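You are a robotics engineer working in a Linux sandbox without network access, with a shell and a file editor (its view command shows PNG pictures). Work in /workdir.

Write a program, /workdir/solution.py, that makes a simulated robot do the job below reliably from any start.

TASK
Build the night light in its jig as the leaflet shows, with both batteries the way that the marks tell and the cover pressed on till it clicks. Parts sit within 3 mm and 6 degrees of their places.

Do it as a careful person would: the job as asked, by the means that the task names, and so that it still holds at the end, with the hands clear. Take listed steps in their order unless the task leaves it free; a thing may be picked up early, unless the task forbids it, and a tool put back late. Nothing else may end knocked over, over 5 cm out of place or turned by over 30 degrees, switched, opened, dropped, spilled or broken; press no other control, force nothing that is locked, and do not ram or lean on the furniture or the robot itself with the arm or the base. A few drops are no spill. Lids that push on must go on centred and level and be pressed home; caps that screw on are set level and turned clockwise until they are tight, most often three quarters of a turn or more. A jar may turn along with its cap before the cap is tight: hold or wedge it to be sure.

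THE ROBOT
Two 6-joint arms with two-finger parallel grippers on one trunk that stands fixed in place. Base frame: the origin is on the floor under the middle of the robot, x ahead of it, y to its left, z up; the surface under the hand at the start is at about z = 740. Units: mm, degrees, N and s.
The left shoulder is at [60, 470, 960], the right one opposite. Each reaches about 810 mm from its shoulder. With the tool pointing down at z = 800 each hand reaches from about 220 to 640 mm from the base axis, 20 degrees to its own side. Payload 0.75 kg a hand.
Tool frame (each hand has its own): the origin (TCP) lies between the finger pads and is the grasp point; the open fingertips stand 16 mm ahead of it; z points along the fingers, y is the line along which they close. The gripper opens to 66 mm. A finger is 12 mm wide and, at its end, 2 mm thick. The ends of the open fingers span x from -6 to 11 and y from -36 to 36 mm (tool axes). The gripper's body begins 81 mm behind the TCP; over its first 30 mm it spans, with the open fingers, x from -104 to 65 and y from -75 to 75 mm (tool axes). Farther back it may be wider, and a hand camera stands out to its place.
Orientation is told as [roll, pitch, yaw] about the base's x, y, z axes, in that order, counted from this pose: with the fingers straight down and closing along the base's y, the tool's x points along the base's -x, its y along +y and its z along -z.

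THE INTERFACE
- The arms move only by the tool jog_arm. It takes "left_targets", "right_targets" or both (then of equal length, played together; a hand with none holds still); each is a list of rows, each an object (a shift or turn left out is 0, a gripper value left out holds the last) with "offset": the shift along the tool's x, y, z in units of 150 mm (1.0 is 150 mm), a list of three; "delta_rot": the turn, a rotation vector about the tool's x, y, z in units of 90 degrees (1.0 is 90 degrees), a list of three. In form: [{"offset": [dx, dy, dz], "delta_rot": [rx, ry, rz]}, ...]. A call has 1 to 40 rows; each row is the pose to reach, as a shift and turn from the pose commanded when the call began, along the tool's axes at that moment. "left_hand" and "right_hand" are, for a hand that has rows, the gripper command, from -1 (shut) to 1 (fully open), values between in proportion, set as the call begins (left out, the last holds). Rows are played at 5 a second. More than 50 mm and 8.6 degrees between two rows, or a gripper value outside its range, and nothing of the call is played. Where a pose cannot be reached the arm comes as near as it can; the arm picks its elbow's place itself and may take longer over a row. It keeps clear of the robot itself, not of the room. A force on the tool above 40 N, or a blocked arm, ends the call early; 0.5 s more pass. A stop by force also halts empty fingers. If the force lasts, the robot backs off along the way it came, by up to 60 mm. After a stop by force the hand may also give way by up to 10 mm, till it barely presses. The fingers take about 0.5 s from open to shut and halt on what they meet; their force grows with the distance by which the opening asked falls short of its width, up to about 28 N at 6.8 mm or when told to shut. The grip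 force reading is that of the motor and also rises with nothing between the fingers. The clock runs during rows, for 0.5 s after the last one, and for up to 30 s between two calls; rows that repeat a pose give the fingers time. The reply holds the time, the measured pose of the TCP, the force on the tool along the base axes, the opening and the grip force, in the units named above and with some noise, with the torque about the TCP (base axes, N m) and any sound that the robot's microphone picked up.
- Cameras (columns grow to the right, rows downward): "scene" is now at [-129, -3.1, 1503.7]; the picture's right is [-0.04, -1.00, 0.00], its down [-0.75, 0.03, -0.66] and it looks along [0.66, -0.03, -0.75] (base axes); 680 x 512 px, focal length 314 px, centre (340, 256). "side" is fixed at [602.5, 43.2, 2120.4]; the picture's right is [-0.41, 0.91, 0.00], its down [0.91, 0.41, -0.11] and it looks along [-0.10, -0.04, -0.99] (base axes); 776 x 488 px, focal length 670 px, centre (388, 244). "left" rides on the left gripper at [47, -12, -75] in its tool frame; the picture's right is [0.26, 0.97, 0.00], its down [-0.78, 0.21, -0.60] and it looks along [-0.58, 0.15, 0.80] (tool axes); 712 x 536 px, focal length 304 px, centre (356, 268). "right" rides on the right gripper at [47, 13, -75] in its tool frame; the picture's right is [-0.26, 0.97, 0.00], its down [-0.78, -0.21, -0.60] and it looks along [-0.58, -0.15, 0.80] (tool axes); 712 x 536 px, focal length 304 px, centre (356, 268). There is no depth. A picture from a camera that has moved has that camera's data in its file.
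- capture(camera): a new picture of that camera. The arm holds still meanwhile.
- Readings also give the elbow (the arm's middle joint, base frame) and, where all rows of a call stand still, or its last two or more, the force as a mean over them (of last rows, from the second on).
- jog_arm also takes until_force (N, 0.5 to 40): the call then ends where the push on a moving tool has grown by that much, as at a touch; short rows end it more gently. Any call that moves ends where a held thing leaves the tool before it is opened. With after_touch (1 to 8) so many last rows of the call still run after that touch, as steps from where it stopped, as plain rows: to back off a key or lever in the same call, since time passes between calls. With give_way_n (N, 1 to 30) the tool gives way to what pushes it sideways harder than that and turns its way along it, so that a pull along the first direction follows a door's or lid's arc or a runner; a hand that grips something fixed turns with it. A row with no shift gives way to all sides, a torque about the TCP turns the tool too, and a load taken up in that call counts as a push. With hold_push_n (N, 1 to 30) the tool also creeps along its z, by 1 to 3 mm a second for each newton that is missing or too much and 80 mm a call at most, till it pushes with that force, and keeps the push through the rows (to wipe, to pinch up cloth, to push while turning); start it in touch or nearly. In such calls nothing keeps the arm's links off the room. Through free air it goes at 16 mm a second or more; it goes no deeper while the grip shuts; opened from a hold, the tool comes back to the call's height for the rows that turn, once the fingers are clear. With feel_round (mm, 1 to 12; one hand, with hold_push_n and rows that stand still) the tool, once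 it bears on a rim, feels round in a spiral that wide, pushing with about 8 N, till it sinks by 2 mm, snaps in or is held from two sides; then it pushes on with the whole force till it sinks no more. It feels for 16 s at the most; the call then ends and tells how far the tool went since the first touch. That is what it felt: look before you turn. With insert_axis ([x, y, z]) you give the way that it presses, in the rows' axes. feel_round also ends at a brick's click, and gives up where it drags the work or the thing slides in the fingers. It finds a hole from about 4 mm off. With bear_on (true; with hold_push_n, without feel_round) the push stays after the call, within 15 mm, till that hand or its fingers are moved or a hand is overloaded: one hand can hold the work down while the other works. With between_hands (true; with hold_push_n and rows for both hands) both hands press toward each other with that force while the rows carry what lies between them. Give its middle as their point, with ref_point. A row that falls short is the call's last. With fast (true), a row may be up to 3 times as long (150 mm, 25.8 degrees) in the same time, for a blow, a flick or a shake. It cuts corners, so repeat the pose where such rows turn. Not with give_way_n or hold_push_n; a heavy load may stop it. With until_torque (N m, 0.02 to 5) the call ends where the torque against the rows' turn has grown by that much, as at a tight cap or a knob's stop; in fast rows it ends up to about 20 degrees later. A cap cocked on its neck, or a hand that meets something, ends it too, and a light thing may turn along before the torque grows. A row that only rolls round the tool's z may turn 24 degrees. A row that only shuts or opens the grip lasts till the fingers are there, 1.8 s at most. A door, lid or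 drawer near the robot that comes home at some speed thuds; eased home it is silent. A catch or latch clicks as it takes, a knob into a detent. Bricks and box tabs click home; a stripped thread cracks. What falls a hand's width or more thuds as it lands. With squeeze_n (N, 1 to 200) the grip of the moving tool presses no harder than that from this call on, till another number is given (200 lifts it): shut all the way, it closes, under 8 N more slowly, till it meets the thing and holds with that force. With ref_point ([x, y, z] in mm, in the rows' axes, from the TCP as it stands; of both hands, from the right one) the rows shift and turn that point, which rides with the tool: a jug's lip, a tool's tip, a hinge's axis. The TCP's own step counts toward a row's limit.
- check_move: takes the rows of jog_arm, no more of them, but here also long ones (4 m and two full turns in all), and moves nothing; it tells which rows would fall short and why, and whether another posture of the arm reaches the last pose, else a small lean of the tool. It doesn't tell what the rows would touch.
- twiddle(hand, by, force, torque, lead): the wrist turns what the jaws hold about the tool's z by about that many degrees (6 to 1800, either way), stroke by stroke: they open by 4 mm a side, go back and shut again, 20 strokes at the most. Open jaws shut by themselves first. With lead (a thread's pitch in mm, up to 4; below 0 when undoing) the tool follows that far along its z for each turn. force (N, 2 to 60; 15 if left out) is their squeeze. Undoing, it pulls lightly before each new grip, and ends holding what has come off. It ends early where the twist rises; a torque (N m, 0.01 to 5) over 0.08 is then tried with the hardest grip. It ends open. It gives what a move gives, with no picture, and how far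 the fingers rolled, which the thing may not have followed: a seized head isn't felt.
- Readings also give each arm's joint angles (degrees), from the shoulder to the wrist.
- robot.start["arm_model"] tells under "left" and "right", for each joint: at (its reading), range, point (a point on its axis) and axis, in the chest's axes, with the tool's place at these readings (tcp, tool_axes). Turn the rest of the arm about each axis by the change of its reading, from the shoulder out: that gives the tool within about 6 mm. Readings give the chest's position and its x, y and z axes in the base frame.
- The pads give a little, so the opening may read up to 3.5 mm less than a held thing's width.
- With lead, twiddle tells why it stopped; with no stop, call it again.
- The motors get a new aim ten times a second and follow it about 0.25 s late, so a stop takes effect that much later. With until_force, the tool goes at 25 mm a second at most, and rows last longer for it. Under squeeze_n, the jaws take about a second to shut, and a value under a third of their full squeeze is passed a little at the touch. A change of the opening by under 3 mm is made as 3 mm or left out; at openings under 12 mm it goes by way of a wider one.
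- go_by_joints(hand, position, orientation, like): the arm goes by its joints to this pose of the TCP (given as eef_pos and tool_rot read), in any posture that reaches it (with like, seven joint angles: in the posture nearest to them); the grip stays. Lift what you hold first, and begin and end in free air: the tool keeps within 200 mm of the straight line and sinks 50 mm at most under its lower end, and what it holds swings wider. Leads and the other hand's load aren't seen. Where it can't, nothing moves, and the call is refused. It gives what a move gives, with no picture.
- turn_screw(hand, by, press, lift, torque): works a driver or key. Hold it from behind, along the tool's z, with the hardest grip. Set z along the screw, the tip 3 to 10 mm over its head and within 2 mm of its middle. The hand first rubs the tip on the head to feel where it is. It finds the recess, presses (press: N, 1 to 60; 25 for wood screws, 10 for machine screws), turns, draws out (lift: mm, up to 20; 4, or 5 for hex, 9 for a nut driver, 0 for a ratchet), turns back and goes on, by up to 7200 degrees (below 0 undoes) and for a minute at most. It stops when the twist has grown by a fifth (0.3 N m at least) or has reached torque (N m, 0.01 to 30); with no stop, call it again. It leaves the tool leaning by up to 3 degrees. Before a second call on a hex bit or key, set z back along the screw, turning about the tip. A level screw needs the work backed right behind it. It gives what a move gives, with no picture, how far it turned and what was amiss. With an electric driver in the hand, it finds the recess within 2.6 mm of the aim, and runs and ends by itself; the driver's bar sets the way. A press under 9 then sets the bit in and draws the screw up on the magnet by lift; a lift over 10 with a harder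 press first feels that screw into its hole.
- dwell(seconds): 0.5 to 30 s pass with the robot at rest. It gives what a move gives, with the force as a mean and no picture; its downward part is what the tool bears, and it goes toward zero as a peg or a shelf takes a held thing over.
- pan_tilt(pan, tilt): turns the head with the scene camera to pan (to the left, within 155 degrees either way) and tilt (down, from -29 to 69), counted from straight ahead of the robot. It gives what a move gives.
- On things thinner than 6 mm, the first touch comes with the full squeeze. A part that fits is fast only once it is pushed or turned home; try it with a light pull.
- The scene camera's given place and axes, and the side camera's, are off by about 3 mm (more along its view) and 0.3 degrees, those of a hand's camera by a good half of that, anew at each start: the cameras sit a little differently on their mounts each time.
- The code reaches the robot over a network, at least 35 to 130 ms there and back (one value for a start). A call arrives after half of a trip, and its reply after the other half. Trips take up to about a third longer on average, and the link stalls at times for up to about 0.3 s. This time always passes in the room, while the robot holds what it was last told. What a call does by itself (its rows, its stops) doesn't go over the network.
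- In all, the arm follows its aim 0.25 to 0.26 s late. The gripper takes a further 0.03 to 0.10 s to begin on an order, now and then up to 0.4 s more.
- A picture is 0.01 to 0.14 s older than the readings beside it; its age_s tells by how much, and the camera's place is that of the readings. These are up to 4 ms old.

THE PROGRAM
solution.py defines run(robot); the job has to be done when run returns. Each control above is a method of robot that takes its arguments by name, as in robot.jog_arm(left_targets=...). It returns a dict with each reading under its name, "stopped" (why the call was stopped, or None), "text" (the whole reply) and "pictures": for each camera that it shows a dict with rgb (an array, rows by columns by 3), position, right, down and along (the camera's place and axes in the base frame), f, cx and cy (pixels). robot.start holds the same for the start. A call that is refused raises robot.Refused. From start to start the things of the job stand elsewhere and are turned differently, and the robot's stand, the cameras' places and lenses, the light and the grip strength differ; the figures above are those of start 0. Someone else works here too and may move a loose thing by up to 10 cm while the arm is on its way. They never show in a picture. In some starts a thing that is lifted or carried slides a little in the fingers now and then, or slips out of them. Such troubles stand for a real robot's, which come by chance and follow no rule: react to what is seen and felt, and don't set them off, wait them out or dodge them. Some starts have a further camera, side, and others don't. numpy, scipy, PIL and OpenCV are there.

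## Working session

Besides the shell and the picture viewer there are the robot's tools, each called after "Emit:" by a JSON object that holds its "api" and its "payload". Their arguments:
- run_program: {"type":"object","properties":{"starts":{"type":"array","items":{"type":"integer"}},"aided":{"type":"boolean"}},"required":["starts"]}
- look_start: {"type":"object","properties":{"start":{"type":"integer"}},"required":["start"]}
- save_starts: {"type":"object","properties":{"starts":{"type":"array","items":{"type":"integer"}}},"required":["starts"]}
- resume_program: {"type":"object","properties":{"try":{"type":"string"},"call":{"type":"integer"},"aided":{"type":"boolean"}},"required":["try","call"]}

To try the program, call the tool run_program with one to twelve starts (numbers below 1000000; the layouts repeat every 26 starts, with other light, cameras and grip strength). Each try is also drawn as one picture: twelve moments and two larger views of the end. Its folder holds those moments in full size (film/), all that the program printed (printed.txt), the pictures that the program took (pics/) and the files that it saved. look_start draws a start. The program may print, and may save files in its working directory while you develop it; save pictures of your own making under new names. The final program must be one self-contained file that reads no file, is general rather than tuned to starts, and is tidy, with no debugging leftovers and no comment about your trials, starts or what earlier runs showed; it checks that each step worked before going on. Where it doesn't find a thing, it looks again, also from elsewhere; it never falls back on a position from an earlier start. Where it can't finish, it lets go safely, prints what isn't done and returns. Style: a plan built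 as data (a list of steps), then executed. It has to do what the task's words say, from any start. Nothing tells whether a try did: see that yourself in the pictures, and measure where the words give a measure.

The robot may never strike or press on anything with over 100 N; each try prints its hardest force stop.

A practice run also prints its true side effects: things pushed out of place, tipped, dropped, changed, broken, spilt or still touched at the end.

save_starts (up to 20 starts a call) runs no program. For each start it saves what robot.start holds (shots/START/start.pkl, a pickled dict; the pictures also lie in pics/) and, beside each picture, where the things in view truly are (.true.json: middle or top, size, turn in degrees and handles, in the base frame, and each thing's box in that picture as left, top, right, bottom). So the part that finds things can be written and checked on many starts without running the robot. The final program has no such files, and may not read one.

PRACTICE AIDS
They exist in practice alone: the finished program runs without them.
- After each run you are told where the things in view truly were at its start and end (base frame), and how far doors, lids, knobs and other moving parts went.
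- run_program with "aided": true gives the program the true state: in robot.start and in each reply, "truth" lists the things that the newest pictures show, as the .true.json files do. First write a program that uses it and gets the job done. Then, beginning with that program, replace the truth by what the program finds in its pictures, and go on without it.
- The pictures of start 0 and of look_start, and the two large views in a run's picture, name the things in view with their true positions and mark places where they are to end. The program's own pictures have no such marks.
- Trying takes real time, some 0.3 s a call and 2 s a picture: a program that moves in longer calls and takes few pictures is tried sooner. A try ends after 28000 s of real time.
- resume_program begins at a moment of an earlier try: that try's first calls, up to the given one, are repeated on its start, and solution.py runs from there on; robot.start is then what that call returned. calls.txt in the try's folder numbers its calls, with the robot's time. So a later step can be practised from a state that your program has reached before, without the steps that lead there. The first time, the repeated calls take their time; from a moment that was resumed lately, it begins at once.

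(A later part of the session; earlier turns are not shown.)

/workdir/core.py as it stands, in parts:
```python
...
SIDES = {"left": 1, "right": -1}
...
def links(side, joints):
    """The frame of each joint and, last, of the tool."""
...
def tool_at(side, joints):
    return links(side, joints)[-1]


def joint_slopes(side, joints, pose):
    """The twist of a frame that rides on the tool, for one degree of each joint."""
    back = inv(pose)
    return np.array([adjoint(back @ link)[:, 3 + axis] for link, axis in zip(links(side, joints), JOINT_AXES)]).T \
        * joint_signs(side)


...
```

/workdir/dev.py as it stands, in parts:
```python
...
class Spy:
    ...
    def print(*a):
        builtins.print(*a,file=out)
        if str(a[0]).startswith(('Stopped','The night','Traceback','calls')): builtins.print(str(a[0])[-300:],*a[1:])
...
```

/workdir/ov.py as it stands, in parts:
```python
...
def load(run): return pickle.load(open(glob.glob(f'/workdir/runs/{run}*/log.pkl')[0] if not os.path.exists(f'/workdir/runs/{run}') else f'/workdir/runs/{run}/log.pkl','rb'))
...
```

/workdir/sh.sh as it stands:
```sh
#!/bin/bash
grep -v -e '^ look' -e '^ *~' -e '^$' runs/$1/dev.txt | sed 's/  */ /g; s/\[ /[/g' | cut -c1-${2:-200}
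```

```bash
cd /workdir && ./sm.sh 019; ./sh.sh 019_start40 330 | sed -n 1,200p | grep -n "" | sed -n 20,110p
```

```text
019_start28 [firs] L1 <!#37 jog_arm stopped in row 7 (left hand): the held thing left the tool; the commanded pose is now the measure> {#37 the left arm was stopped: stopped in row 7 (left hand): the held thing left th} L1. push+ [seco] L4e>rest R2r-6. push+ [ligh] L0 <!#146 jog_arm stopped in row 5 (left hand): the held thing left the tool; the commanded pose is now the measur> {#146 the left arm was stopped: stopped in row 5 (left hand): the held thing left t} srch(46 light bar True [558.6) L0. [cove] L6r8 {#203 the left arm can't get there from where it stands} {#208 the left arm can't get there from where it stands} ASIDE L1.. push+ [mead] R1. [moun] R1. [sun] R1. [withdraw] | The night light is built. | calls 361 pictures 123 real 1128 cpu 41 MB 244
019_start29 [firs] L0>rest R1. push+ [seco] R0. push- push- push- [ligh] L8r6. [cove] L1>rest R0. push+ [mead] R0. [moun] R0. [sun] R0.. [withdraw] | The night light is built. | calls 355 pictures 120 real 1157 cpu 44 MB 267
019_start30 [firs] L0>rest L10er-6>rest L2. push+ [seco] L0>rest R2. push- push+ [ligh] L1. [cove] R1. push+ [mead] R1... [moun] R1. [sun] R1. [withdraw] | The night light is built. | calls 364 pictures 122 real 1240 cpu 39 MB 241
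019_start32 [firs] L5. push+ [seco] R5 {#67 the second battery is not where it was} srch(23 second battery True) R9r-12. push+ [ligh] L7r6.. {#141 the left arm can't get there from where it stands}. [cove] L9r8. push- [mead] R4. [moun] R5.. [sun] R13r4. [withdraw] | The night light is built. | calls 315 pictures 119 real 966 cpu 32 MB 237
019_start34 [firs] L9. push- push+ [seco] R2. push+ [ligh] L12r10. [cove] L9r4...... {#193 the left arm can't get there from where it stands}.. <!#218 jog_arm 24> <!#219 jog_arm 30> push- push+ [mead] R1.. [moun] R2. [sun] R19r6 <!#324 jog_arm stops so far: 1, the hardest at 40 N stopped in row 10 (right hand): the force on the tool passe> {#324 the right arm was stopped: stopped in row 10 (right hand): the force on the t}.. [withdraw] | The night light is built. | calls 353 pictures 130 real 1169 cpu 53 MB 259
019_start38 [firs] L0>rest R1 [seco] R3r-6. push+ [ligh] L1>rest R1.. [cove] L37r23 {#191 the fingers missed the cover} L27r18>rest R0. push+ [mead] R0. [moun] R0. [sun] R0. [withdraw] | The night light is built. | calls 352 pictures 117 real 1078 cpu 45 MB 264
019_start40 [firs] srch(9 first battery True) L12r6. push- push+ [seco] R6r-6. push+ [ligh] L11r6 <!#132 jog_arm stops so far: 1, the hardest at 40 N stopped in row 6 (left hand): the force on the tool passed > {#132 the left arm was stopped: stopped in row 6 (left hand): the force on the tool} <!#138 jog_arm stops so far: 2, the hardest at 40 N stopped in row 6 (left hand): the force on the tool passed > {#138 the left arm was stopped: stopped in row 6 (left hand): the force on the tool} ASIDE <!#147 jog_arm stops so far: 3, the hardest at 40 N stopped in row 7 (left hand): the force on the tool passed > {#147 the left arm was stopped: stopped in row 7 (left hand): the force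 on the tool} <!#153 jog_arm stops so far: 4, the hardest at 40 N stopped in row 7 (left hand): the force on the tool passed > {#153 the left arm was stopped: stopped in row 7 (left hand): the force on the tool} ASIDE <!#162 jog_arm stops so far: 5, the hardest at 40 N stopped in row 9 (left hand): the force on the tool passed > {#162 the left arm was stopped: stopped in row 9 (left hand): the force on the tool} <!#171 jog_arm stops so far: 6, the hardest at 40 N stopped in row 9 (left hand): the force on the tool passed > {#171 the left arm was stopped: stopped in row 9 (left hand): the force on the tool} ASIDE <!#177 jog_arm stops so far: 7, the hardest at 40 N stopped in row 4 (left hand): the force on the tool passed > {#177 the left arm was stopped: stopped in row 4 (left hand): the force on the tool} <!#183 jog_arm stops so far: 8, the hardest at 40 N stopped in row 4 (left hand): the force on the tool passed > {#183 the left arm was stopped: stopped in row 4 (left hand): the force on the tool} ASIDE <!#192 jog_arm stops so far: 9, the hardest at 40 N stopped in row 7 (left hand): the force on the tool passed > {#192 the left arm was stopped: stopped in row 7 (left hand): the force on the tool} <!#204 jog_arm stops so far: 10, the hardest at 40 N stopped in row 4 (left hand): the force on the tool passed> {#204 the left arm was stopped: stopped in row 4 (left hand): the force on the tool} ASIDE <!#210 jog_arm stops so far: 11, the hardest at 40 N stopped in row 8 (left hand): the force on the tool passed> {#210 the left arm was stopped: stopped in row 8 (left hand): the force on the tool} <!#216 jog_arm stops so far: 12, the hardest at 40 N stopped in row 8 (left hand): the force on the tool passed> {#216 the left arm was stopped: stopped in row 8 (left hand): the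 force on the tool} ASIDE {#217 the light bar can't be put down as it is held} {#217 the light bar can't be put down as it is held} ASIDE {#217 the light bar can't be put down as it is held} {#217 the light bar can't be put down as it is held} ASIDE {#217 the light bar can't be put down as it is held} {#217 the light bar can't be put down as it is held} ASIDE {#217 the light bar can't be put down as it is held} [let_go] ASIDE {#217 the light bar can't be put down as it is held} ASIDE ASIDE {#217 the light bar can't be put down as it is held} ASIDE {#217 the light bar can't be put down as it is held} ASIDE ASIDE {#217 the light bar can't be put down as it is held} ASIDE {#217 the light bar can't be put down as it is held} ASIDE ASIDE {#217 the light bar can't be put down as it is held} ASIDE {#217 the light bar can't be put down as it is held} ASIDE ASIDE {#217 the light bar can't be put down as it is held} ASIDE {#217 the light bar can't be put down as it is held} ASIDE ASIDE {#217 the light bar can't be put down as it is held} ASIDE {#217 the light bar can't be put down as it is held} ASIDE ASIDE {#217 the light bar can't be put down as it is held} ASIDE {#217 the light bar can't be put down as it is held} ASIDE ASIDE {#217 the light bar can't be put down as it is held} ASIDE {#217 the light bar can't be put down as it is held} ASIDE ASIDE {#217 the light bar can't be put down as it is held} ASIDE {#217 the light bar can't be put down as it is held} ASIDE ASIDE {#217 the light bar can't be put down as it is held} ASIDE {#217 the light bar can't be put down as it is held} ASIDE ASIDE {#217 the light bar can't be put down as it is held} [withdraw] | Stopped because the light bar can't be put down as it is held. Not don | calls 219 pictures 78 real 665 cpu 39 MB 247
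019_start42 [firs] L6er-12>rest L5r-18. push+ [seco] srch(26 second battery True) L2. push- push- push- [ligh] L0. [cove] L1r4. push+ [mead] R1. [moun] R2. [sun] R2. [withdraw] | The night light is built. | calls 328 pictures 114 real 1051 cpu 32 MB 243
019_start49 [firs] L2>rest L1. push+ [seco] L0>rest R3. push+ [ligh] L1... [cove] L1r4. push+ [mead] R1. [moun] R1.. [sun] R2. [withdraw] | The night light is built. | calls 333 pictures 114 real 1074 cpu 35 MB 234
019_start50 [firs] L10e>rest L1. push+ [seco] R5r18 {#104 the right arm can't get there from where it stands}. push- push+ [ligh] L1r3. [cove] L1. push+ [mead] R1.. [moun] R1. [sun] R1. [withdraw] | The night light is built. | calls 319 pictures 111 real 1052 cpu 31 MB 234
019_start52 [firs] L4r6 [seco] L3. push+ [ligh] L5r6.. [cove] L1. push+ [mead] R1. [moun] R1. [sun] R1. [withdraw] | The night light is built. | calls 275 pictures 98 real 867 cpu 29 MB 226
019_start53 [firs] R0. push+ [seco] R0. push+ [ligh] L1>rest <!#105 jog_arm stopped in row 6 (left hand): the held thing left the tool; the commanded pose is now the measur> {#105 the left arm was stopped: stopped in row 6 (left hand): the held thing left t} R4r3 {#116 the light bar is not where it was} R7r3. [cove] R19r13. push- push+ [mead] R0. [moun] R0. [sun] R0. [withdraw] | The night light is built. | calls 304 pictures 108 real 1004 cpu 44 MB 241
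20: - locate #63
21: misfit 23 over 6.0 beside 1.2 [0.2 0.8 4.9 25.9 -2.7 -0.3] vs truth [0. 12.3 1.1] 1.1
22: - press #65
23: !#74 jog_arm 8 heard: snap
24: pushed (8, 14, 22, 30) True moved [0.3 -2.7 -6.2]
25:== 5 seat second battery #76
26: - locate #76
27: plan second battery right w14/25 cost 6.8 along -1 z -2 lean -12 cam up roll -6 (0 s)
28: - pick #79
29: ?27 second battery True 0.67 of 60 s2.3 / 0.71 of 60 s0.3 moved [1.4 -0.6 -0.3 -0. -0.1 0.1] vs truth [1.5 9.3 0. ] 1.2
30: ?28 jig True 0.68 of 150 s0.4 / 1.00 of 151 s1.7 moved [1. -3.3 2.1 -0.6 -0.4 -0.3] vs truth [0.9 13. 1.3] 1.0
31: ?28 second battery True 0.67 of 64 s3.4 / 0.67 of 64 s0.9 moved [-0.5 -2.9 -3.7 -0.6 0.8 -0.8] vs truth [1.6 9.2 -0. ] 1.3
32: ?29 tray True 0.55 of 14 s0.6 / 0.83 of 14 s0.9 moved [-0.6 -1.1 0.7 0. 0.1 0.2] 
33: ?29 second battery True 0.66 of 64 s1.3 / 0.69 of 64 s0.2 moved [0.3 -0.2 -0.1 -0. 0. 0. ] vs truth [1.8 9.4 0. ] 1.3
34: gap 12.6 F 33.2 off plan [0.7 -0. 0.2 -0. 0.3 -0. ]
35: - insert #90
36: peck [-0.7 1.2 1.8 -0.1 0.1 -0. ]
37: misfit 37 over 2.5 beside 0.4 [-0.2 0.9 2.2 -0.2 -0.5 -0.1] vs truth [1.6 12. 1.1] 0.7
38: !#108 jog_arm 6 heard: snap
39: pushed (6, 11) True moved [0. 1. -5.9]
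40: - release #109
41:== 6 seat light bar #111
42: - locate #111
43: plan light bar left w36/47 cost 11.7 along -53 z 3 lean 45 cam up roll 6 (9 s)
44: - pick #113
45: gap 35.0 F 33.2 off plan [0.8 0.6 -1.1 -0.4 -0.1 -0.6]
46: - insert #125
47: !#132 jog_arm stops so far: 1, the hardest at 40 N stopped in row 6 (left hand): the force on the tool passed its limit at 40 N (the readings are from after the stop); the commanded pose is now the measured one
48: TROUBLE #132 the left arm was stopped: stopped in row 6 (left hand): the force on the tool passed its limit at 40 N (the readings are from after the stop); the commanded pose is now the measured one
49: misfit 43 over 62.1 beside 5.9 [2.3 4.9 60.9 5.1 -0.9 -0.2] vs truth [1.4 11.1 1.9] 0.7
50: - insert #133
51: !#138 jog_arm stops so far: 2, the hardest at 40 N stopped in row 6 (left hand): the force on the tool passed its limit at 40 N (the readings are from after the stop); the commanded pose is now the measured one
52: TROUBLE #138 the left arm was stopped: stopped in row 6 (left hand): the force on the tool passed its limit at 40 N (the readings are from after the stop); the commanded pose is now the measured one
53: misfit 45 over 52.1 beside 6.1 [1.6 5.3 51.2 5.9 -0.7 -0.3] vs truth [0.9 11.7 2.2] 0.7
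54: - set_aside #139
55: - insert #139
56: !#147 jog_arm stops so far: 3, the hardest at 40 N stopped in row 7 (left hand): the force on the tool passed its limit at 40 N (the readings are from after the stop); the commanded pose is now the measured one
57: TROUBLE #147 the left arm was stopped: stopped in row 7 (left hand): the force on the tool passed its limit at 40 N (the readings are from after the stop); the commanded pose is now the measured one
58: misfit 49 over 44.4 beside 1.7 [-0.8 0.9 44.2 4.6 0.2 -0.3] vs truth [1.5 11.9 1.3] 0.7
59: - insert #148
60: !#153 jog_arm stops so far: 4, the hardest at 40 N stopped in row 7 (left hand): the force on the tool passed its limit at 40 N (the readings are from after the stop); the commanded pose is now the measured one
61: TROUBLE #153 the left arm was stopped: stopped in row 7 (left hand): the force on the tool passed its limit at 40 N (the readings are from after the stop); the commanded pose is now the measured one
62: misfit 51 over 58.4 beside 7.2 [3.5 5.5 56.9 6.4 -1.1 -0.4] vs truth [1.2 11.7 1.9] 0.5
63: - set_aside #154
64: - insert #154
65: !#162 jog_arm stops so far: 5, the hardest at 40 N stopped in row 9 (left hand): the force on the tool passed its limit at 40 N (the readings are from after the stop); the commanded pose is now the measured one
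66: TROUBLE #162 the left arm was stopped: stopped in row 9 (left hand): the force on the tool passed its limit at 40 N (the readings are from after the stop); the commanded pose is now the measured one
67: misfit 55 over 54.5 beside 3.7 [0.3 3.1 54.4 5.4 0.1 -0.3] vs truth [1.9 11.7 1.4] 0.7
68: - insert #163
69: !#171 jog_arm stops so far: 6, the hardest at 40 N stopped in row 9 (left hand): the force on the tool passed its limit at 40 N (the readings are from after the stop); the commanded pose is now the measured one
70: TROUBLE #171 the left arm was stopped: stopped in row 9 (left hand): the force on the tool passed its limit at 40 N (the readings are from after the stop); the commanded pose is now the measured one
71: misfit 59 over 46.3 beside 2.1 [1. 1.2 45.9 5.1 -0.3 -0.4] vs truth [1. 11.9 1.9] 0.6
72: - set_aside #172
73: - insert #172
74: !#177 jog_arm stops so far: 7, the hardest at 40 N stopped in row 4 (left hand): the force on the tool passed its limit at 40 N (the readings are from after the stop); the commanded pose is now the measured one
75: TROUBLE #177 the left arm was stopped: stopped in row 4 (left hand): the force on the tool passed its limit at 40 N (the readings are from after the stop); the commanded pose is now the measured one
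76: misfit 61 over 60.6 beside 5.9 [3. 4.2 59.5 6.2 -0.9 -0.6] vs truth [1. 12. 1.5] 1.4
77: - insert #178
78: !#183 jog_arm stops so far: 8, the hardest at 40 N stopped in row 4 (left hand): the force on the tool passed its limit at 40 N (the readings are from after the stop); the commanded pose is now the measured one
79: TROUBLE #183 the left arm was stopped: stopped in row 4 (left hand): the force on the tool passed its limit at 40 N (the readings are from after the stop); the commanded pose is now the measured one
80: misfit 63 over 58.9 beside 5.0 [1.9 3.8 58.2 6. -0.5 -0.4] vs truth [1.7 12. 1.3] 0.5
81: - set_aside #184
82: - insert #184
83: !#192 jog_arm stops so far: 9, the hardest at 40 N stopped in row 7 (left hand): the force on the tool passed its limit at 40 N (the readings are from after the stop); the commanded pose is now the measured one
84: TROUBLE #192 the left arm was stopped: stopped in row 7 (left hand): the force on the tool passed its limit at 40 N (the readings are from after the stop); the commanded pose is now the measured one
85: misfit 67 over 57.2 beside 2.7 [1.2 1.6 57. 5.1 -0.2 -0.5] vs truth [1.6 11.6 2. ] 0.5
86: - insert #193
87: !#204 jog_arm stops so far: 10, the hardest at 40 N stopped in row 4 (left hand): the force on the tool passed its limit at 40 N (the readings are from after the stop); the commanded pose is now the measured one
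88: TROUBLE #204 the left arm was stopped: stopped in row 4 (left hand): the force on the tool passed its limit at 40 N (the readings are from after the stop); the commanded pose is now the measured one
89: misfit 73 over 50.3 beside 3.4 [1.3 2.6 49.9 5.5 -0.3 -0.3] vs truth [1.6 11.5 1.9] 0.7
90: - set_aside #205
91: - insert #205
92: !#210 jog_arm stops so far: 11, the hardest at 40 N stopped in row 8 (left hand): the force on the tool passed its limit at 40 N (the readings are from after the stop); the commanded pose is now the measured one
93: TROUBLE #210 the left arm was stopped: stopped in row 8 (left hand): the force on the tool passed its limit at 40 N (the readings are from after the stop); the commanded pose is now the measured one
94: misfit 75 over 49.2 beside 4.3 [1.3 2.9 48.6 6.1 -0.5 -0.7] vs truth [0.8 11.4 4.6] 0.2
95: - insert #211
96: !#216 jog_arm stops so far: 12, the hardest at 40 N stopped in row 8 (left hand): the force on the tool passed its limit at 40 N (the readings are from after the stop); the commanded pose is now the measured one
97: TROUBLE #216 the left arm was stopped: stopped in row 8 (left hand): the force on the tool passed its limit at 40 N (the readings are from after the stop); the commanded pose is now the measured one
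98: misfit 77 over 49.7 beside 3.6 [3.4 0.5 49.1 5.5 -0.5 -0.5] vs truth [0.6 11.3 1.1] 0.5
99: - set_aside #217
100: - insert #217
101: TROUBLE #217 the light bar can't be put down as it is held
102: misfit 77 over 49.7 beside 3.6 [3.4 0.5 49.1 5.5 -0.5 -0.5] vs truth [0.6 11.3 1.1] 0.5
103: - insert #217
104: TROUBLE #217 the light bar can't be put down as it is held
105: misfit 77 over 49.7 beside 3.6 [3.4 0.6 49.1 5.5 -0.5 -0.5] vs truth [0.6 11.3 1.1] 0.5
106: - set_aside #217
107: - insert #217
108: TROUBLE #217 the light bar can't be put down as it is held
109: misfit 77 over 49.7 beside 3.6 [3.4 0.6 49.1 5.5 -0.5 -0.5] vs truth [0.6 11.3 1.1] 0.5
110: - insert #217
```

```bash
cd /workdir && cat > rd.py <<'E'
import pickle,sys,numpy as np
np.set_printoptions(precision=1,suppress=True,linewidth=220)
run,a,b=sys.argv[1],int(sys.argv[2]),int(sys.argv[3]);side=sys.argv[4]
L=pickle.load(open('runs/%s/log.pkl'%run,'rb'))
for n,k,kw,o in L['calls']:
    if a<=n<=b and side+'_eef_pos' in o:
        print(n,k[:4],kw.get('hold_push_n',''),'p',np.array(o[side+'_eef_pos']),'q',np.delete(o[side+'_joint angles'],2),'F',np.array(o[side+'_ft_force']),'T',o[side+'_torque'],'g',o[side+'_finger_gap'],'STOP' if o['stopped'] else '',o.get('heard') or '')
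E
python rd.py 019_start40 120 150 left; echo; python rd.py 019_start34 212 222 left;  python rd.py 019_start34 318 335 right; grep -n "#218\|#219" runs/019_start34/dev.txt; python - <<'E'
import pickle
L=pickle.load(open('/workdir/runs/019_start34/log.pkl','rb'))
for n,k,kw,o in L['calls']:
    if n in(218,219): print(o['text'])
E
```

```text
121 jog_  p [600.3 282.5 774. ] q [ 6.2 51.9 74.2 53.8 52.8 64.5] F [-9.8  1.3  4.3] T [0.0, 0.11, -0.03] g 46.5  
122 jog_  p [602.  283.1 769.8] q [ 6.2 52.3 74.3 54.3 51.8 63.4] F [-5.8  0.8  3.6] T [-0.06, 0.11, 0.0] g 46.5  
123 jog_  p [602.  282.7 767.7] q [ 6.2 52.6 74.3 54.6 51.7 62.9] F [-3.3  0.6  3.6] T [0.04, 0.12, -0.04] g 46.5  
124 jog_  p [601.4 282.5 767. ] q [ 6.2 52.8 74.2 54.7 51.9 62.7] F [-8.4  1.5  5. ] T [0.11, -0.01, 0.06] g 35.0  
125 jog_  p [599.8 282.7 794.3] q [ 6.2 49.2 75.1 52.8 53.6 65.9] F [11.7 -1.  -6.9] T [0.02, -0.16, 0.05] g 35.0  
126 jog_  p [599.5 282.8 795.2] q [ 6.2 49.1 75.2 52.8 53.6 65.9] F [ 9.5 -0.7 -5.3] T [0.03, -0.09, 0.01] g 35.0  
127 jog_  p [589.4  14.8 822. ] q [ 32.6  65.4  37.4  40.3  49.3 103.5] F [-15.8   8.8   3.2] T [-0.03, -0.07, 0.0] g 35.0  
128 jog_  p [589.5  14.6 821.9] q [ 32.6  65.5  37.3  40.3  49.4 103.5] F [-12.2   7.8   2.6] T [-0.04, -0.1, -0.01] g 35.0  
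129 jog_  p [589.5  14.5 821.9] q [ 32.6  65.6  37.2  40.3  49.4 103.5] F [-11.8   6.4   1.7] T [-0.07, -0.09, 0.01] g 35.0  
132 jog_  p [595.7  11.6 854.7] q [ 32.1  66.3  30.2  39.8  54.7 107.2] F [ 5.6 -4.3  0.3] T [0.15, 0.11, -0.03] g 35.0 STOP 
133 go_b  p [595.3  12.1 850.9] q [ 32.1  66.4  30.6  39.9  54.4 106.8] F [13.2 -9.2 -2.7] T [0.12, 0.11, -0.04] g 35.0  
134 jog_  p [593.5  14.5 828.4] q [ 32.1  67.1  33.3  40.7  52.1 104.9] F [-3.5  3.6  4.8] T [0.13, 0.09, -0.06] g 35.0  
135 jog_  p [593.3  14.5 828.2] q [ 32.1  67.1  33.3  40.7  52.  104.9] F [-4.6  3.6  5.5] T [0.12, 0.07, -0.04] g 35.0  
138 jog_  p [596.7  11.6 846.1] q [ 32.1  66.6  31.4  40.3  52.9 105.6] F [ 6.7 -4.2  0.8] T [0.05, 0.13, 0.01] g 35.0 STOP 
139 go_b  p [596.1  12.4 841.3] q [ 32.1  66.7  31.8  40.4  52.7 105.2] F [14.2 -8.4 -3.4] T [0.08, 0.14, -0.02] g 35.0  
140 jog_  p [590.6  14.8 822.7] q [ 32.1  67.2  34.   41.1  52.  104.5] F [ 1.2 -0.8  2.1] T [0.1, 0.1, -0.03] g 35.0  
141 jog_  p [590.5  14.8 822.4] q [ 32.1  67.2  34.1  41.2  52.  104.5] F [1.6 0.1 3.3] T [0.12, 0.09, -0.02] g 35.0  
144 jog_  p [595.3  12.5 832.5] q [ 32.1  66.9  33.3  41.3  51.3 104.2] F [-31.6  18.3   8.5] T [0.0, -0.02, 0.06] g 35.0  
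147 jog_  p [592.8  13.2 842.2] q [ 32.1  66.5  31.8  39.9  54.  106.5] F [-14.4   8.4   2. ] T [-0.05, -0.12, 0.03] g 35.0 STOP 
148 go_b  p [591.7  14.5 835.3] q [ 32.1  66.7  32.4  40.   53.6 106. ] F [13.9 -8.7 -3.2] T [0.11, 0.03, -0.01] g 35.0  
149 jog_  p [591.3  13.6 829.9] q [ 32.1  66.9  33.2  40.8  52.7 105.2] F [-16.5  10.2   6.7] T [0.11, 0.06, 0.01] g 35.0  
150 jog_  p [591.3  13.5 829.9] q [ 32.1  67.   33.2  40.8  52.7 105.2] F [-16.4  10.1   6.1] T [0.12, 0.05, 0.01] g 35.0  

212 jog_  p [590.8  33.8 799.2] q [29.3 68.9 36.5 48.8 53.8 99.6] F [-14.3   7.2   6. ] T [0.07, 0.23, -0.08] g 55.4  
213 jog_  p [590.9  33.7 799.3] q [29.3 68.9 36.5 48.9 53.7 99.4] F [-17.9   9.9   6.9] T [0.03, 0.22, -0.1] g 55.4  
216 jog_ 10 p [593.   33.7 796.8] q [28.9 68.9 37.9 52.  52.2 96.5] F [ 3.5  0.7 12.9] T [0.02, 0.78, -0.35] g 55.4  
217 jog_ 17 p [593.7  33.2 794.7] q [28.8 68.7 39.3 54.1 50.8 94.3] F [-0.1  4.7 18.5] T [-0.04, 0.92, -0.5] g 55.8  
218 jog_ 24 p [594.1  33.3 793.7] q [28.8 68.3 41.  55.9 49.6 91.9] F [ 6.7  1.  20.1] T [-0.14, 0.89, -0.55] g 56.1  
219 jog_ 30 p [594.1  33.4 792.1] q [28.8 68.1 41.9 56.9 48.8 90.6] F [ 5.7  1.2 22.3] T [-0.2, 0.72, -0.41] g 56.1  
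220 go_b  p [593.1  33.6 793.7] q [28.8 67.8 42.2 56.9 48.9 90.3] F [-8.4  4.4  1.4] T [0.05, -0.01, -0.1] g 56.1  
221 jog_  p [593.9  33.3 793.9] q [28.8 67.8 42.1 56.8 48.8 90.4] F [-5.4  2.7  1. ] T [0.08, -0.06, 0.04] g 62.9  
222 jog_  p [592.8  33.9 838.2] q [28.8 62.9 43.1 53.8 51.4 95. ] F [11.7 -7.1 -6.1] T [-0.06, -0.06, 0.04] g 62.9  
319 jog_  p [ 658.3 -361.   869.8] q [-4.  63.3 34.3 48.9 85.7 74.2] F [-7.1  0.9  1.7] T [0.06, -0.06, -0.08] g 20.7  
321 jog_  p [ 658.6 -361.1  835.2] q [-4.  66.3 35.1 49.2 83.4 71.4] F [ 5.5 -0.6  2.9] T [-0.07, 0.14, 0.05] g 20.7  
322 jog_  p [ 657.5 -360.2  829.7] q [-4.1 66.8 35.5 49.9 83.2 70.7] F [0.7 0.5 2.7] T [-0.04, 0.12, 0.06] g 20.7  
323 jog_  p [ 659.3 -360.4  830.3] q [-4.1 67.  35.1 50.  83.  70.8] F [-12.3   2.3   3.2] T [-0.04, -0.1, -0.08] g 2.0  
324 jog_  p [ 658.8 -357.9  833.5] q [-3.6 66.7 34.3 48.6 83.5 73.4] F [-4.   0.   0.6] T [-0.1, 0.03, 0.13] g 2.0 STOP 
325 go_b  p [ 659.  -357.9  833.5] q [-3.6 66.7 34.3 48.7 83.5 73.1] F [-0.2  0.4 -0.1] T [0.16, -0.14, 0.09] g 2.0  
326 jog_  p [ 602.4 -112.3  918.2] q [20.9 59.4 32.3 46.7 75.5 99.4] F [-3.9 -2.4 -3.2] T [0.01, 0.03, 0.14] g 2.0  
327 jog_  p [ 602.6 -112.3  918.7] q [20.9 59.4 32.3 46.7 75.5 99.4] F [-3.4 -1.9 -2.9] T [-0.01, 0.02, 0.14] g 2.0  
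330 jog_  p [ 602.5 -111.4  909.5] q [20.7 59.7 33.9 48.3 74.2 97.6] F [2.3 1.3 3.2] T [-0.16, 0.15, 0.03] g 2.0  
333 jog_  p [ 602.9 -111.9  885.5] q [20.6 60.9 36.2 49.2 72.1 95.3] F [-7.2 -2.9  2.3] T [-0.12, -0.01, -0.12] g 2.0  
294:   !#218 jog_arm 24 
295:   !#219 jog_arm 30 
t: 362.5
left_eef_pos: [594.1, 33.3, 793.7]
left_tool_rot: [-6.0, 51.7, 90.4]
left_ft_force: [6.7, 1.0, 20.1]
left_mean force: [4.62, 1.94, 19.29]
left_torque: [-0.14, 0.89, -0.55]
left_finger_gap: 56.1
left_finger_force: 33.1
left_joint angles: [28.8, 68.3, 0.0, 41.0, 55.9, 49.6, 91.9]
left_elbow: [324.0, 325.1, 1015.9]
left hand out of reach, approached as far as the arm can: row 5 (row 5: joint 2 at its end (1 is at the shoulder); short by 0.0 mm and 0.0 degrees)
right_eef_pos: [559.3, -136.9, 882.3]
right_tool_rot: [-11.4, -28.4, 85.6]
right_ft_force: [1.0, 0.3, 0.1]
right_mean force: [0.47, 0.46, -0.13]
right_torque: [0.01, 0.01, -0.06]
right_finger_gap: 66.0
right_finger_force: 0.0
right_joint angles: [28.2, 38.2, 0.0, 72.1, 23.3, 46.2, -67.2]
right_elbow: [264.9, -360.0, 1159.0]
left joints allow a turn about the tool's z of: [0.0, -80.0]
chest position: [-0.5, 0.2, 959.8]
chest axes: [[1.0, 0.0, 0.0006], [0.0, 1.0, -0.0002], [-0.0006, 0.0002, 1.0]]
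head pan, tilt: [0.1, 49.1]
t: 363.4
left_eef_pos: [594.1, 33.4, 792.1]
left_tool_rot: [-6.8, 52.0, 89.9]
left_ft_force: [5.7, 1.2, 22.3]
left_mean force: [6.04, 1.12, 20.82]
left_torque: [-0.2, 0.72, -0.41]
left_finger_gap: 56.1
left_finger_force: 32.6
left_joint angles: [28.8, 68.1, 0.0, 41.9, 56.9, 48.8, 90.6]
left_elbow: [323.3, 324.9, 1016.8]
left hand out of reach, approached as far as the arm can: row 2 (row 2: joint 2 at its end (1 is at the shoulder); short by 0.0 mm and 0.0 degrees)
right_eef_pos: [559.3, -136.9, 882.3]
right_tool_rot: [-11.4, -28.4, 85.6]
right_ft_force: [-0.4, 0.7, 0.1]
right_mean force: [0.73, 0.44, 0.12]
right_torque: [0.03, -0.01, -0.03]
right_finger_gap: 66.0
right_finger_force: 0.0
right_joint angles: [28.2, 38.2, 0.0, 72.1, 23.3, 46.2, -67.2]
right_elbow: [264.9, -360.0, 1159.0]
left joints allow a turn about the tool's z of: [0.0, -80.0]
chest position: [-0.5, 0.2, 959.8]
chest axes: [[1.0, 0.0, 0.0006], [0.0, 1.0, -0.0001], [-0.0006, 0.0001, 1.0]]
head pan, tilt: [0.1, 49.1]
```

```bash
cd /workdir && ./sh.sh 019_start32 220 | sed -n '/seat cover/,/seat meadow/p'; echo; ./sh.sh 019_start29 220 | sed -n '/seat second/,/seat light/p' | tail -22; echo;  ./sh.sh 019_start42 220 | sed -n '/seat second/,/seat light/p' | tail -22
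```

```text
== 7 seat cover #161
 - locate #161
 plan cover left w56/66 cost 9.1 along 70 z 19 lean -36 cam up roll 8 (2 s)
 - pick #164
 gap 55.6 F 32.6 off plan [0.6 0.7 -1.8 -0.4 -0.2 -0.1]
 - insert #176
 peck [-0.6 -1. 0.4 -0.2 0.1 0.1]
 misfit 71 over 1.4 beside 1.7 [-0.7 -1.3 1.1 -0.3 0.2 0.1] vs truth [2.5 0.6 0.2] 0.1
 pushed (10, 17, 24, 30) False moved [-0.8 -3.6 -11.7]
 - release #197
 - locate #199
 ?72 cover True 0.99 of 330 s5.2 / 0.99 of 329 s1.6 moved [5.2 0.7 4.8 2. -4.4 -0.7] vs truth [3. 1.4 -1.1] -0.2
 misfit 73 over 0.7 beside 1.0 [0.2 0.7 0.3 0.4 0.2 -0.2] vs truth [2.8 0.9 -0.5] -0.2
 - press #201
 - locate #201
 misfit 75 over 0.8 beside 1.0 [0.2 0.7 0.4 0.4 0.2 -0.2] vs truth [2.8 0.9 -0.4] -0.2
 - press #203
 - locate #203
 misfit 77 over 0.8 beside 1.0 [0.2 0.7 0.5 0.4 0.2 -0.2] vs truth [2.8 0.9 -0.4] -0.2
== 8 seat meadow pane #205

 - pick #83
 gap 12.6 F 27.9 off plan [1.3 0. -1. 0. 0.2 -0. ]
 - insert #94
 ?34 second battery True 0.70 of 13 s0.1 / 0.78 of 12 s0.1 moved [0. 0. 0. 0. -0. 0.] vs truth [-1. 4.3 -0.8] 0.3
 peck [-0.4 0.3 -0.1 0.1 0. 0.1]
 misfit 37 over -0.6 beside 0.7 [-0.6 0.4 -0.7 -0. 0.3 0.1] vs truth [-0.2 5.2 0.1] 0.4
 pushed (6, 11) False moved [0.2 -0. -0.9]
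 - release #113
 - locate #115
 misfit 39 over -0.8 beside 0.8 [-0.7 0.5 -1. 0.2 0.4 0.1] vs truth [-1.1 5.2 -0.1] 0.4
 - press #117
 ?40 second battery True 0.65 of 52 s0.2 / 0.94 of 51 s0.6 moved [0.9 -0.4 -2.8 -0.1 -0.6 0.1] vs truth [-1.5 4.2 -2.9] 0.6
 pushed (8, 14, 22, 30) False moved [0.5 -0.2 -0. ]
 - locate #133
 ?43 second battery True 0.62 of 43 s0.6 / 0.92 of 50 s1.1 moved [-3.4 0.3 5.9 0.1 2.1 -0. ] vs truth [-0.1 7.4 4.4] 0.5
 misfit 43 over 4.1 beside 3.3 [-2.9 1.4 3.6 0.2 1.1 0.2] vs truth [-0.1 7.4 4.4] 0.5
 - press #135
 pushed (8, 14, 22, 30) False moved [1. 0.2 -4.4]
 - locate #147
 ?47 second battery True 0.70 of 39 s1.4 / 1.00 of 29 s0.8 moved [3.1 0.8 -2.7 0.4 -0. -0. ] vs truth [-0.7 5. -0.1] 0.4
 misfit 47 over -0.8 beside 1.1 [-0.7 0.9 -1. 1.3 0.3 0.1] vs truth [-0.7 5. -0.1] 0.4
== 6 seat light bar #149

== 5 seat second battery #85
 - locate #85
 search 26 second battery True [617. 246.7 752.7]
 plan second battery left w14/25 cost 2.4 along 2 z -3 lean 24 cam up roll 0 (0 s)
 - pick #89
 gap 12.4 F 33.2 off plan [-0.6 0. 0.5 0. -0.2 -0. ]
 - insert #101
 peck [0.6 1.2 0.4 0.1 -0.3 0.1]
 misfit 38 over -0.1 beside 0.3 [0.1 0.2 -0.3 -0.3 -0.5 -0.1] vs truth [-3.4 1. 0.7] -0.9
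 pushed (6, 11) False moved [1.1 -0.7 -1.2]
 - release #122
 - locate #124
 misfit 40 over -0.3 beside 0.9 [0.3 0.6 -0.8 6.3 -1. 0.7] vs truth [-4. -0.1 0.6] -0.1
 - press #126
 pushed (8, 14, 22, 30) False moved [-1.5 -2.8 -0.1]
 - locate #140
 misfit 44 over -0.1 beside 0.9 [0.3 0.8 -1. 6.6 -2. 0.3] vs truth [-3.8 -0.2 0.4] 0.5
 - press #142
 pushed (8, 14, 22, 30) False moved [1.4 -3.5 0. ]
 - locate #154
 misfit 48 over 0.1 beside 1.0 [0.5 0.8 -1. 7.3 -2.5 0.4] vs truth [-3.7 -0.3 0.3] 0.5
== 6 seat light bar #156
```

```bash
cd /workdir && cat > an_f.py <<'E'
import pickle,sys,glob,numpy as np
from core import *
np.set_printoptions(precision=2,suppress=True,linewidth=220)
def tau(side,o):
    q=np.delete(o[side+'_joint angles'],2);T=tool_at(side,q);J=joint_slopes(side,q,T)
    R=T[:3,:3];w=np.r_[R.T@o[side+'_ft_force'],R.T@o[side+'_torque']]
    return q,(J[:3].T@w[:3])/1000*180/np.pi+J[3:].T@w[3:]
for d in sorted(glob.glob('runs/01[89]*')):
    try: L=pickle.load(open(d+'/log.pkl','rb'))
    except: continue
    for side in SIDES:
        Ts=[];F=[]
        for n,k,kw,o in L['calls']:
            if k=='jog_arm' and 'hold_push_n' not in kw:
                q,t=tau(side,o);Ts.append(t);F.append((np.linalg.norm(o[side+'_ft_force']),q[2]))
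        Ts=np.array(Ts);F=np.array(F)
        print(d[5:],side[0],'p5',np.percentile(Ts,4,0),'p95',np.percentile(Ts,96,0),'Fmax %.0f at q3 %.0f; min q3 %.0f'%(*F[F[:,0].argmax()],F[:,1].min()))
E
python an_f.py
```

```text
018_start26 l p5 [-1.41 -1.81 -2.06 -0.52 -2.12 -0.08] p95 [1.78 2.23 3.27 0.33 2.7  0.1 ] Fmax 27 at q3 47; min q3 33
018_start26 r p5 [-1.38 -2.81 -2.8  -0.54 -1.64 -0.1 ] p95 [1.87 2.78 2.71 0.61 2.69 0.12] Fmax 22 at q3 41; min q3 36
018_start27 l p5 [-0.23 -1.09 -2.73 -0.56 -1.82 -0.11] p95 [2.05 0.98 3.01 0.22 2.96 0.08] Fmax 20 at q3 45; min q3 45
018_start27 r p5 [-0.99 -2.73 -1.81 -0.25 -1.   -0.09] p95 [0.87 2.3  2.87 0.23 2.83 0.12] Fmax 22 at q3 49; min q3 37
018_start36 l p5 [-1.83 -1.9  -2.24 -0.44 -2.04 -0.12] p95 [1.92 1.8  3.16 0.37 2.76 0.13] Fmax 21 at q3 45; min q3 35
018_start36 r p5 [-0.71 -2.54 -2.68 -0.51 -1.71 -0.11] p95 [1.91 2.1  3.43 0.52 3.15 0.1 ] Fmax 20 at q3 43; min q3 37
018_start39 l p5 [-0.61 -1.87 -2.28 -0.43 -1.44 -0.11] p95 [1.35 2.27 3.2  0.25 2.69 0.12] Fmax 20 at q3 47; min q3 32
018_start39 r p5 [-0.59 -1.69 -2.09 -0.45 -1.9  -0.08] p95 [1.54 1.78 2.46 0.33 2.19 0.08] Fmax 19 at q3 41; min q3 41
019_start28 l p5 [-0.87 -2.1  -2.63 -0.36 -1.95 -0.12] p95 [1.54 2.28 3.13 0.31 2.72 0.11] Fmax 24 at q3 24; min q3 24
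019_start28 r p5 [-0.9  -1.99 -2.62 -0.49 -1.93 -0.08] p95 [1.67 1.09 2.96 0.42 2.7  0.09] Fmax 20 at q3 43; min q3 43
019_start29 l p5 [-1.04 -1.65 -2.64 -0.31 -2.15 -0.09] p95 [1.45 1.9  2.91 0.23 2.62 0.09] Fmax 20 at q3 40; min q3 38
019_start29 r p5 [-0.51 -2.34 -2.21 -0.37 -1.42 -0.11] p95 [0.82 2.47 3.27 0.3  2.64 0.13] Fmax 16 at q3 51; min q3 45
019_start30 l p5 [-0.86 -1.81 -2.19 -0.37 -1.79 -0.11] p95 [1.67 1.34 2.56 0.27 2.2  0.11] Fmax 19 at q3 47; min q3 40
019_start30 r p5 [-1.14 -2.46 -2.39 -0.47 -1.88 -0.11] p95 [1.82 1.83 2.97 0.43 2.89 0.12] Fmax 24 at q3 46; min q3 42
019_start32 l p5 [-1.76 -1.77 -2.63 -0.44 -2.77 -0.11] p95 [2.01 1.76 3.13 0.31 3.15 0.11] Fmax 26 at q3 36; min q3 26
019_start32 r p5 [-1.28 -2.1  -2.67 -0.49 -1.96 -0.12] p95 [2.58 2.3  3.13 0.35 3.3  0.1 ] Fmax 20 at q3 36; min q3 31
019_start34 l p5 [-2.11 -1.75 -2.52 -0.41 -2.5  -0.09] p95 [3.34 1.88 3.25 0.29 4.44 0.12] Fmax 40 at q3 35; min q3 35
019_start34 r p5 [-0.92 -1.98 -2.45 -0.5  -1.86 -0.1 ] p95 [2.38 1.36 2.89 0.43 2.72 0.11] Fmax 19 at q3 47; min q3 32
019_start38 l p5 [-0.83 -2.4  -2.55 -0.36 -1.83 -0.12] p95 [1.49 1.78 3.51 0.22 2.85 0.13] Fmax 19 at q3 39; min q3 28
019_start38 r p5 [-0.68 -3.1  -2.55 -0.26 -1.69 -0.11] p95 [0.72 2.26 3.18 0.27 2.54 0.12] Fmax 27 at q3 75; min q3 41
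019_start40 l p5 [-0.78 -3.85 -2.   -0.26 -1.95 -0.11] p95 [2.83 1.5  2.8  0.56 3.32 0.09] Fmax 38 at q3 32; min q3 30
019_start40 r p5 [-0.71 -1.26 -2.4  -0.18 -1.61 -0.11] p95 [1.1  1.39 2.71 0.16 2.35 0.08] Fmax 17 at q3 40; min q3 34
019_start42 l p5 [-0.88 -3.35 -2.97 -0.38 -2.04 -0.1 ] p95 [1.48 2.39 3.65 0.26 2.87 0.11] Fmax 22 at q3 45; min q3 36
019_start42 r p5 [-1.21 -2.05 -1.92 -0.46 -1.7  -0.15] p95 [1.79 1.52 2.11 0.41 2.46 0.15] Fmax 18 at q3 41; min q3 38
019_start49 l p5 [-0.73 -1.81 -1.91 -0.44 -1.75 -0.09] p95 [1.77 2.01 2.74 0.27 2.53 0.11] Fmax 21 at q3 110; min q3 32
019_start49 r p5 [-0.83 -2.39 -2.36 -0.46 -1.81 -0.11] p95 [1.36 1.78 2.92 0.37 2.7  0.11] Fmax 18 at q3 43; min q3 40
019_start50 l p5 [-1.68 -1.51 -3.08 -0.44 -2.42 -0.09] p95 [1.88 1.7  3.36 0.29 3.03 0.11] Fmax 20 at q3 48; min q3 43
019_start50 r p5 [-0.77 -2.25 -2.46 -0.46 -1.71 -0.09] p95 [1.63 2.24 3.72 0.45 3.21 0.08] Fmax 21 at q3 38; min q3 38
019_start52 l p5 [-1.58 -2.12 -2.38 -0.47 -2.48 -0.09] p95 [2.16 2.07 3.51 0.32 3.21 0.1 ] Fmax 23 at q3 34; min q3 34
019_start52 r p5 [-0.87 -2.   -2.43 -0.45 -1.64 -0.11] p95 [1.46 1.39 2.67 0.44 2.16 0.13] Fmax 18 at q3 43; min q3 43
019_start53 l p5 [-0.42 -1.45 -2.37 -0.5  -1.72 -0.14] p95 [1.88 1.92 2.56 0.2  2.46 0.09] Fmax 19 at q3 50; min q3 46
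019_start53 r p5 [-1.2  -2.2  -2.37 -0.27 -1.96 -0.11] p95 [1.07 2.24 2.65 0.34 2.42 0.14] Fmax 21 at q3 48; min q3 30
```

```bash
cd /workdir && cat > an_f.py <<'E'
import pickle,sys,glob,numpy as np
from core import *
np.set_printoptions(precision=2,suppress=True,linewidth=220)
def tau(side,o):
    q=np.delete(o[side+'_joint angles'],2);T=links(side,q)[3];J=joint_slopes(side,q,T)
    R=T[:3,:3]
    return q,((J[:3].T@(R.T@o[side+'_ft_force']))/1000*180/np.pi)[:3]
al=[]
for d in sorted(glob.glob('runs/01[89]*')):
    try: L=pickle.load(open(d+'/log.pkl','rb'))
    except: continue
    for side in SIDES:
        Ts=[];F=[]
        for n,k,kw,o in L['calls']:
            if k=='jog_arm' and 'hold_push_n' not in kw:
                q,t=tau(side,o);Ts.append(t);F.append((np.linalg.norm(o[side+'_ft_force']),q[2]))
        Ts=np.array(Ts);F=np.array(F);al.append(np.c_[F,Ts])
        print(d[5:],side[0],'p5',np.percentile(Ts,4,0),'p95',np.percentile(Ts,96,0),'Fmax %.0f at q3 %.0f; min q3 %.0f'%(*F[F[:,0].argmax()],F[:,1].min()))
al=np.vstack(al)
for a in range(24,70,3):
    s=al[(al[:,1]>=a)&(al[:,1]<a+3)]
    if len(s): print(a,len(s),np.percentile(s[:,0],[50,90,98,100]))
E
python an_f.py; cat exp.py | head -80
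```

```text
018_start26 l p5 [-0.51 -2.14 -0.98] p95 [0.52 3.09 1.28] Fmax 27 at q3 47; min q3 33
018_start26 r p5 [-0.53 -2.59 -1.39] p95 [0.52 2.94 1.37] Fmax 22 at q3 41; min q3 36
018_start27 l p5 [-0.53 -1.95 -0.9 ] p95 [0.38 1.67 1.07] Fmax 20 at q3 45; min q3 45
018_start27 r p5 [-0.54 -4.68 -1.14] p95 [0.47 2.66 1.17] Fmax 22 at q3 49; min q3 37
018_start36 l p5 [-0.53 -2.89 -0.96] p95 [0.63 2.65 1.1 ] Fmax 21 at q3 45; min q3 35
018_start36 r p5 [-0.54 -2.38 -1.28] p95 [0.55 2.34 1.26] Fmax 20 at q3 43; min q3 37
018_start39 l p5 [-0.46 -2.33 -1.02] p95 [0.42 2.66 1.25] Fmax 20 at q3 47; min q3 32
018_start39 r p5 [-0.5  -1.93 -0.79] p95 [0.46 2.66 0.92] Fmax 19 at q3 41; min q3 41
019_start28 l p5 [-0.42 -2.69 -1.02] p95 [0.58 2.83 1.2 ] Fmax 24 at q3 24; min q3 24
019_start28 r p5 [-0.37 -1.95 -1.11] p95 [0.48 2.56 1.17] Fmax 20 at q3 43; min q3 43
019_start29 l p5 [-0.5  -2.16 -0.8 ] p95 [0.6  2.77 0.97] Fmax 20 at q3 40; min q3 38
019_start29 r p5 [-0.48 -3.08 -1.32] p95 [0.44 2.78 1.32] Fmax 16 at q3 51; min q3 45
019_start30 l p5 [-0.52 -2.31 -0.91] p95 [0.63 2.43 0.91] Fmax 19 at q3 47; min q3 40
019_start30 r p5 [-0.59 -2.6  -1.23] p95 [0.47 2.71 1.11] Fmax 24 at q3 46; min q3 42
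019_start32 l p5 [-0.53 -2.08 -0.87] p95 [0.51 2.99 0.99] Fmax 26 at q3 36; min q3 26
019_start32 r p5 [-0.53 -2.26 -0.99] p95 [0.42 2.94 1.16] Fmax 20 at q3 36; min q3 31
019_start34 l p5 [-0.56 -3.68 -0.89] p95 [0.63 3.01 0.9 ] Fmax 40 at q3 35; min q3 35
019_start34 r p5 [-0.69 -2.25 -1.04] p95 [0.55 2.41 1.01] Fmax 19 at q3 47; min q3 32
019_start38 l p5 [-0.51 -2.66 -1.04] p95 [0.54 2.64 1.02] Fmax 19 at q3 39; min q3 28
019_start38 r p5 [-0.51 -4.   -1.27] p95 [0.54 2.72 1.18] Fmax 27 at q3 75; min q3 41
019_start40 l p5 [-0.53 -6.05 -1.79] p95 [0.63 2.88 0.83] Fmax 38 at q3 32; min q3 30
019_start40 r p5 [-0.47 -2.02 -0.89] p95 [0.48 2.39 0.98] Fmax 17 at q3 40; min q3 34
019_start42 l p5 [-0.5  -3.82 -1.35] p95 [0.5  2.77 1.3 ] Fmax 22 at q3 45; min q3 36
019_start42 r p5 [-0.39 -2.07 -0.95] p95 [0.52 2.54 0.85] Fmax 18 at q3 41; min q3 38
019_start49 l p5 [-0.51 -2.89 -0.88] p95 [0.54 2.9  1.08] Fmax 21 at q3 110; min q3 32
019_start49 r p5 [-0.49 -2.42 -1.12] p95 [0.44 2.69 0.9 ] Fmax 18 at q3 43; min q3 40
019_start50 l p5 [-0.5  -2.53 -0.95] p95 [0.49 2.83 1.1 ] Fmax 20 at q3 48; min q3 43
019_start50 r p5 [-0.51 -2.41 -1.23] p95 [0.5  2.69 1.32] Fmax 21 at q3 38; min q3 38
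019_start52 l p5 [-0.56 -3.45 -1.32] p95 [0.65 3.04 1.21] Fmax 23 at q3 34; min q3 34
019_start52 r p5 [-0.55 -1.99 -1.12] p95 [0.42 2.52 1.25] Fmax 18 at q3 43; min q3 43
019_start53 l p5 [-0.45 -1.91 -0.95] p95 [0.47 1.88 1.1 ] Fmax 19 at q3 50; min q3 46
019_start53 r p5 [-0.59 -2.73 -1.14] p95 [0.51 3.   1.18] Fmax 21 at q3 48; min q3 30
24 5 [16.29 24.01 24.02 24.02]
27 12 [ 6.77 16.8  18.45 18.78]
30 61 [10.2  23.57 32.84 38.25]
33 98 [ 8.32 20.16 35.34 39.5 ]
36 149 [10.14 22.23 28.98 34.59]
39 222 [ 7.49 17.47 20.23 21.63]
42 400 [ 6.74 16.97 19.96 21.83]
45 593 [ 7.   16.62 19.89 27.04]
48 386 [ 5.84 15.73 18.57 21.71]
51 357 [ 5.37 14.42 17.12 20.56]
54 406 [ 5.54 13.85 16.   17.78]
57 177 [ 5.05 13.06 16.36 17.8 ]
60 146 [ 5.66 13.12 15.98 17.82]
63 259 [ 3.72 12.85 15.27 17.11]
66 152 [ 2.48 12.39 14.62 15.32]
69 219 [ 5.1  11.65 14.82 15.96]
```

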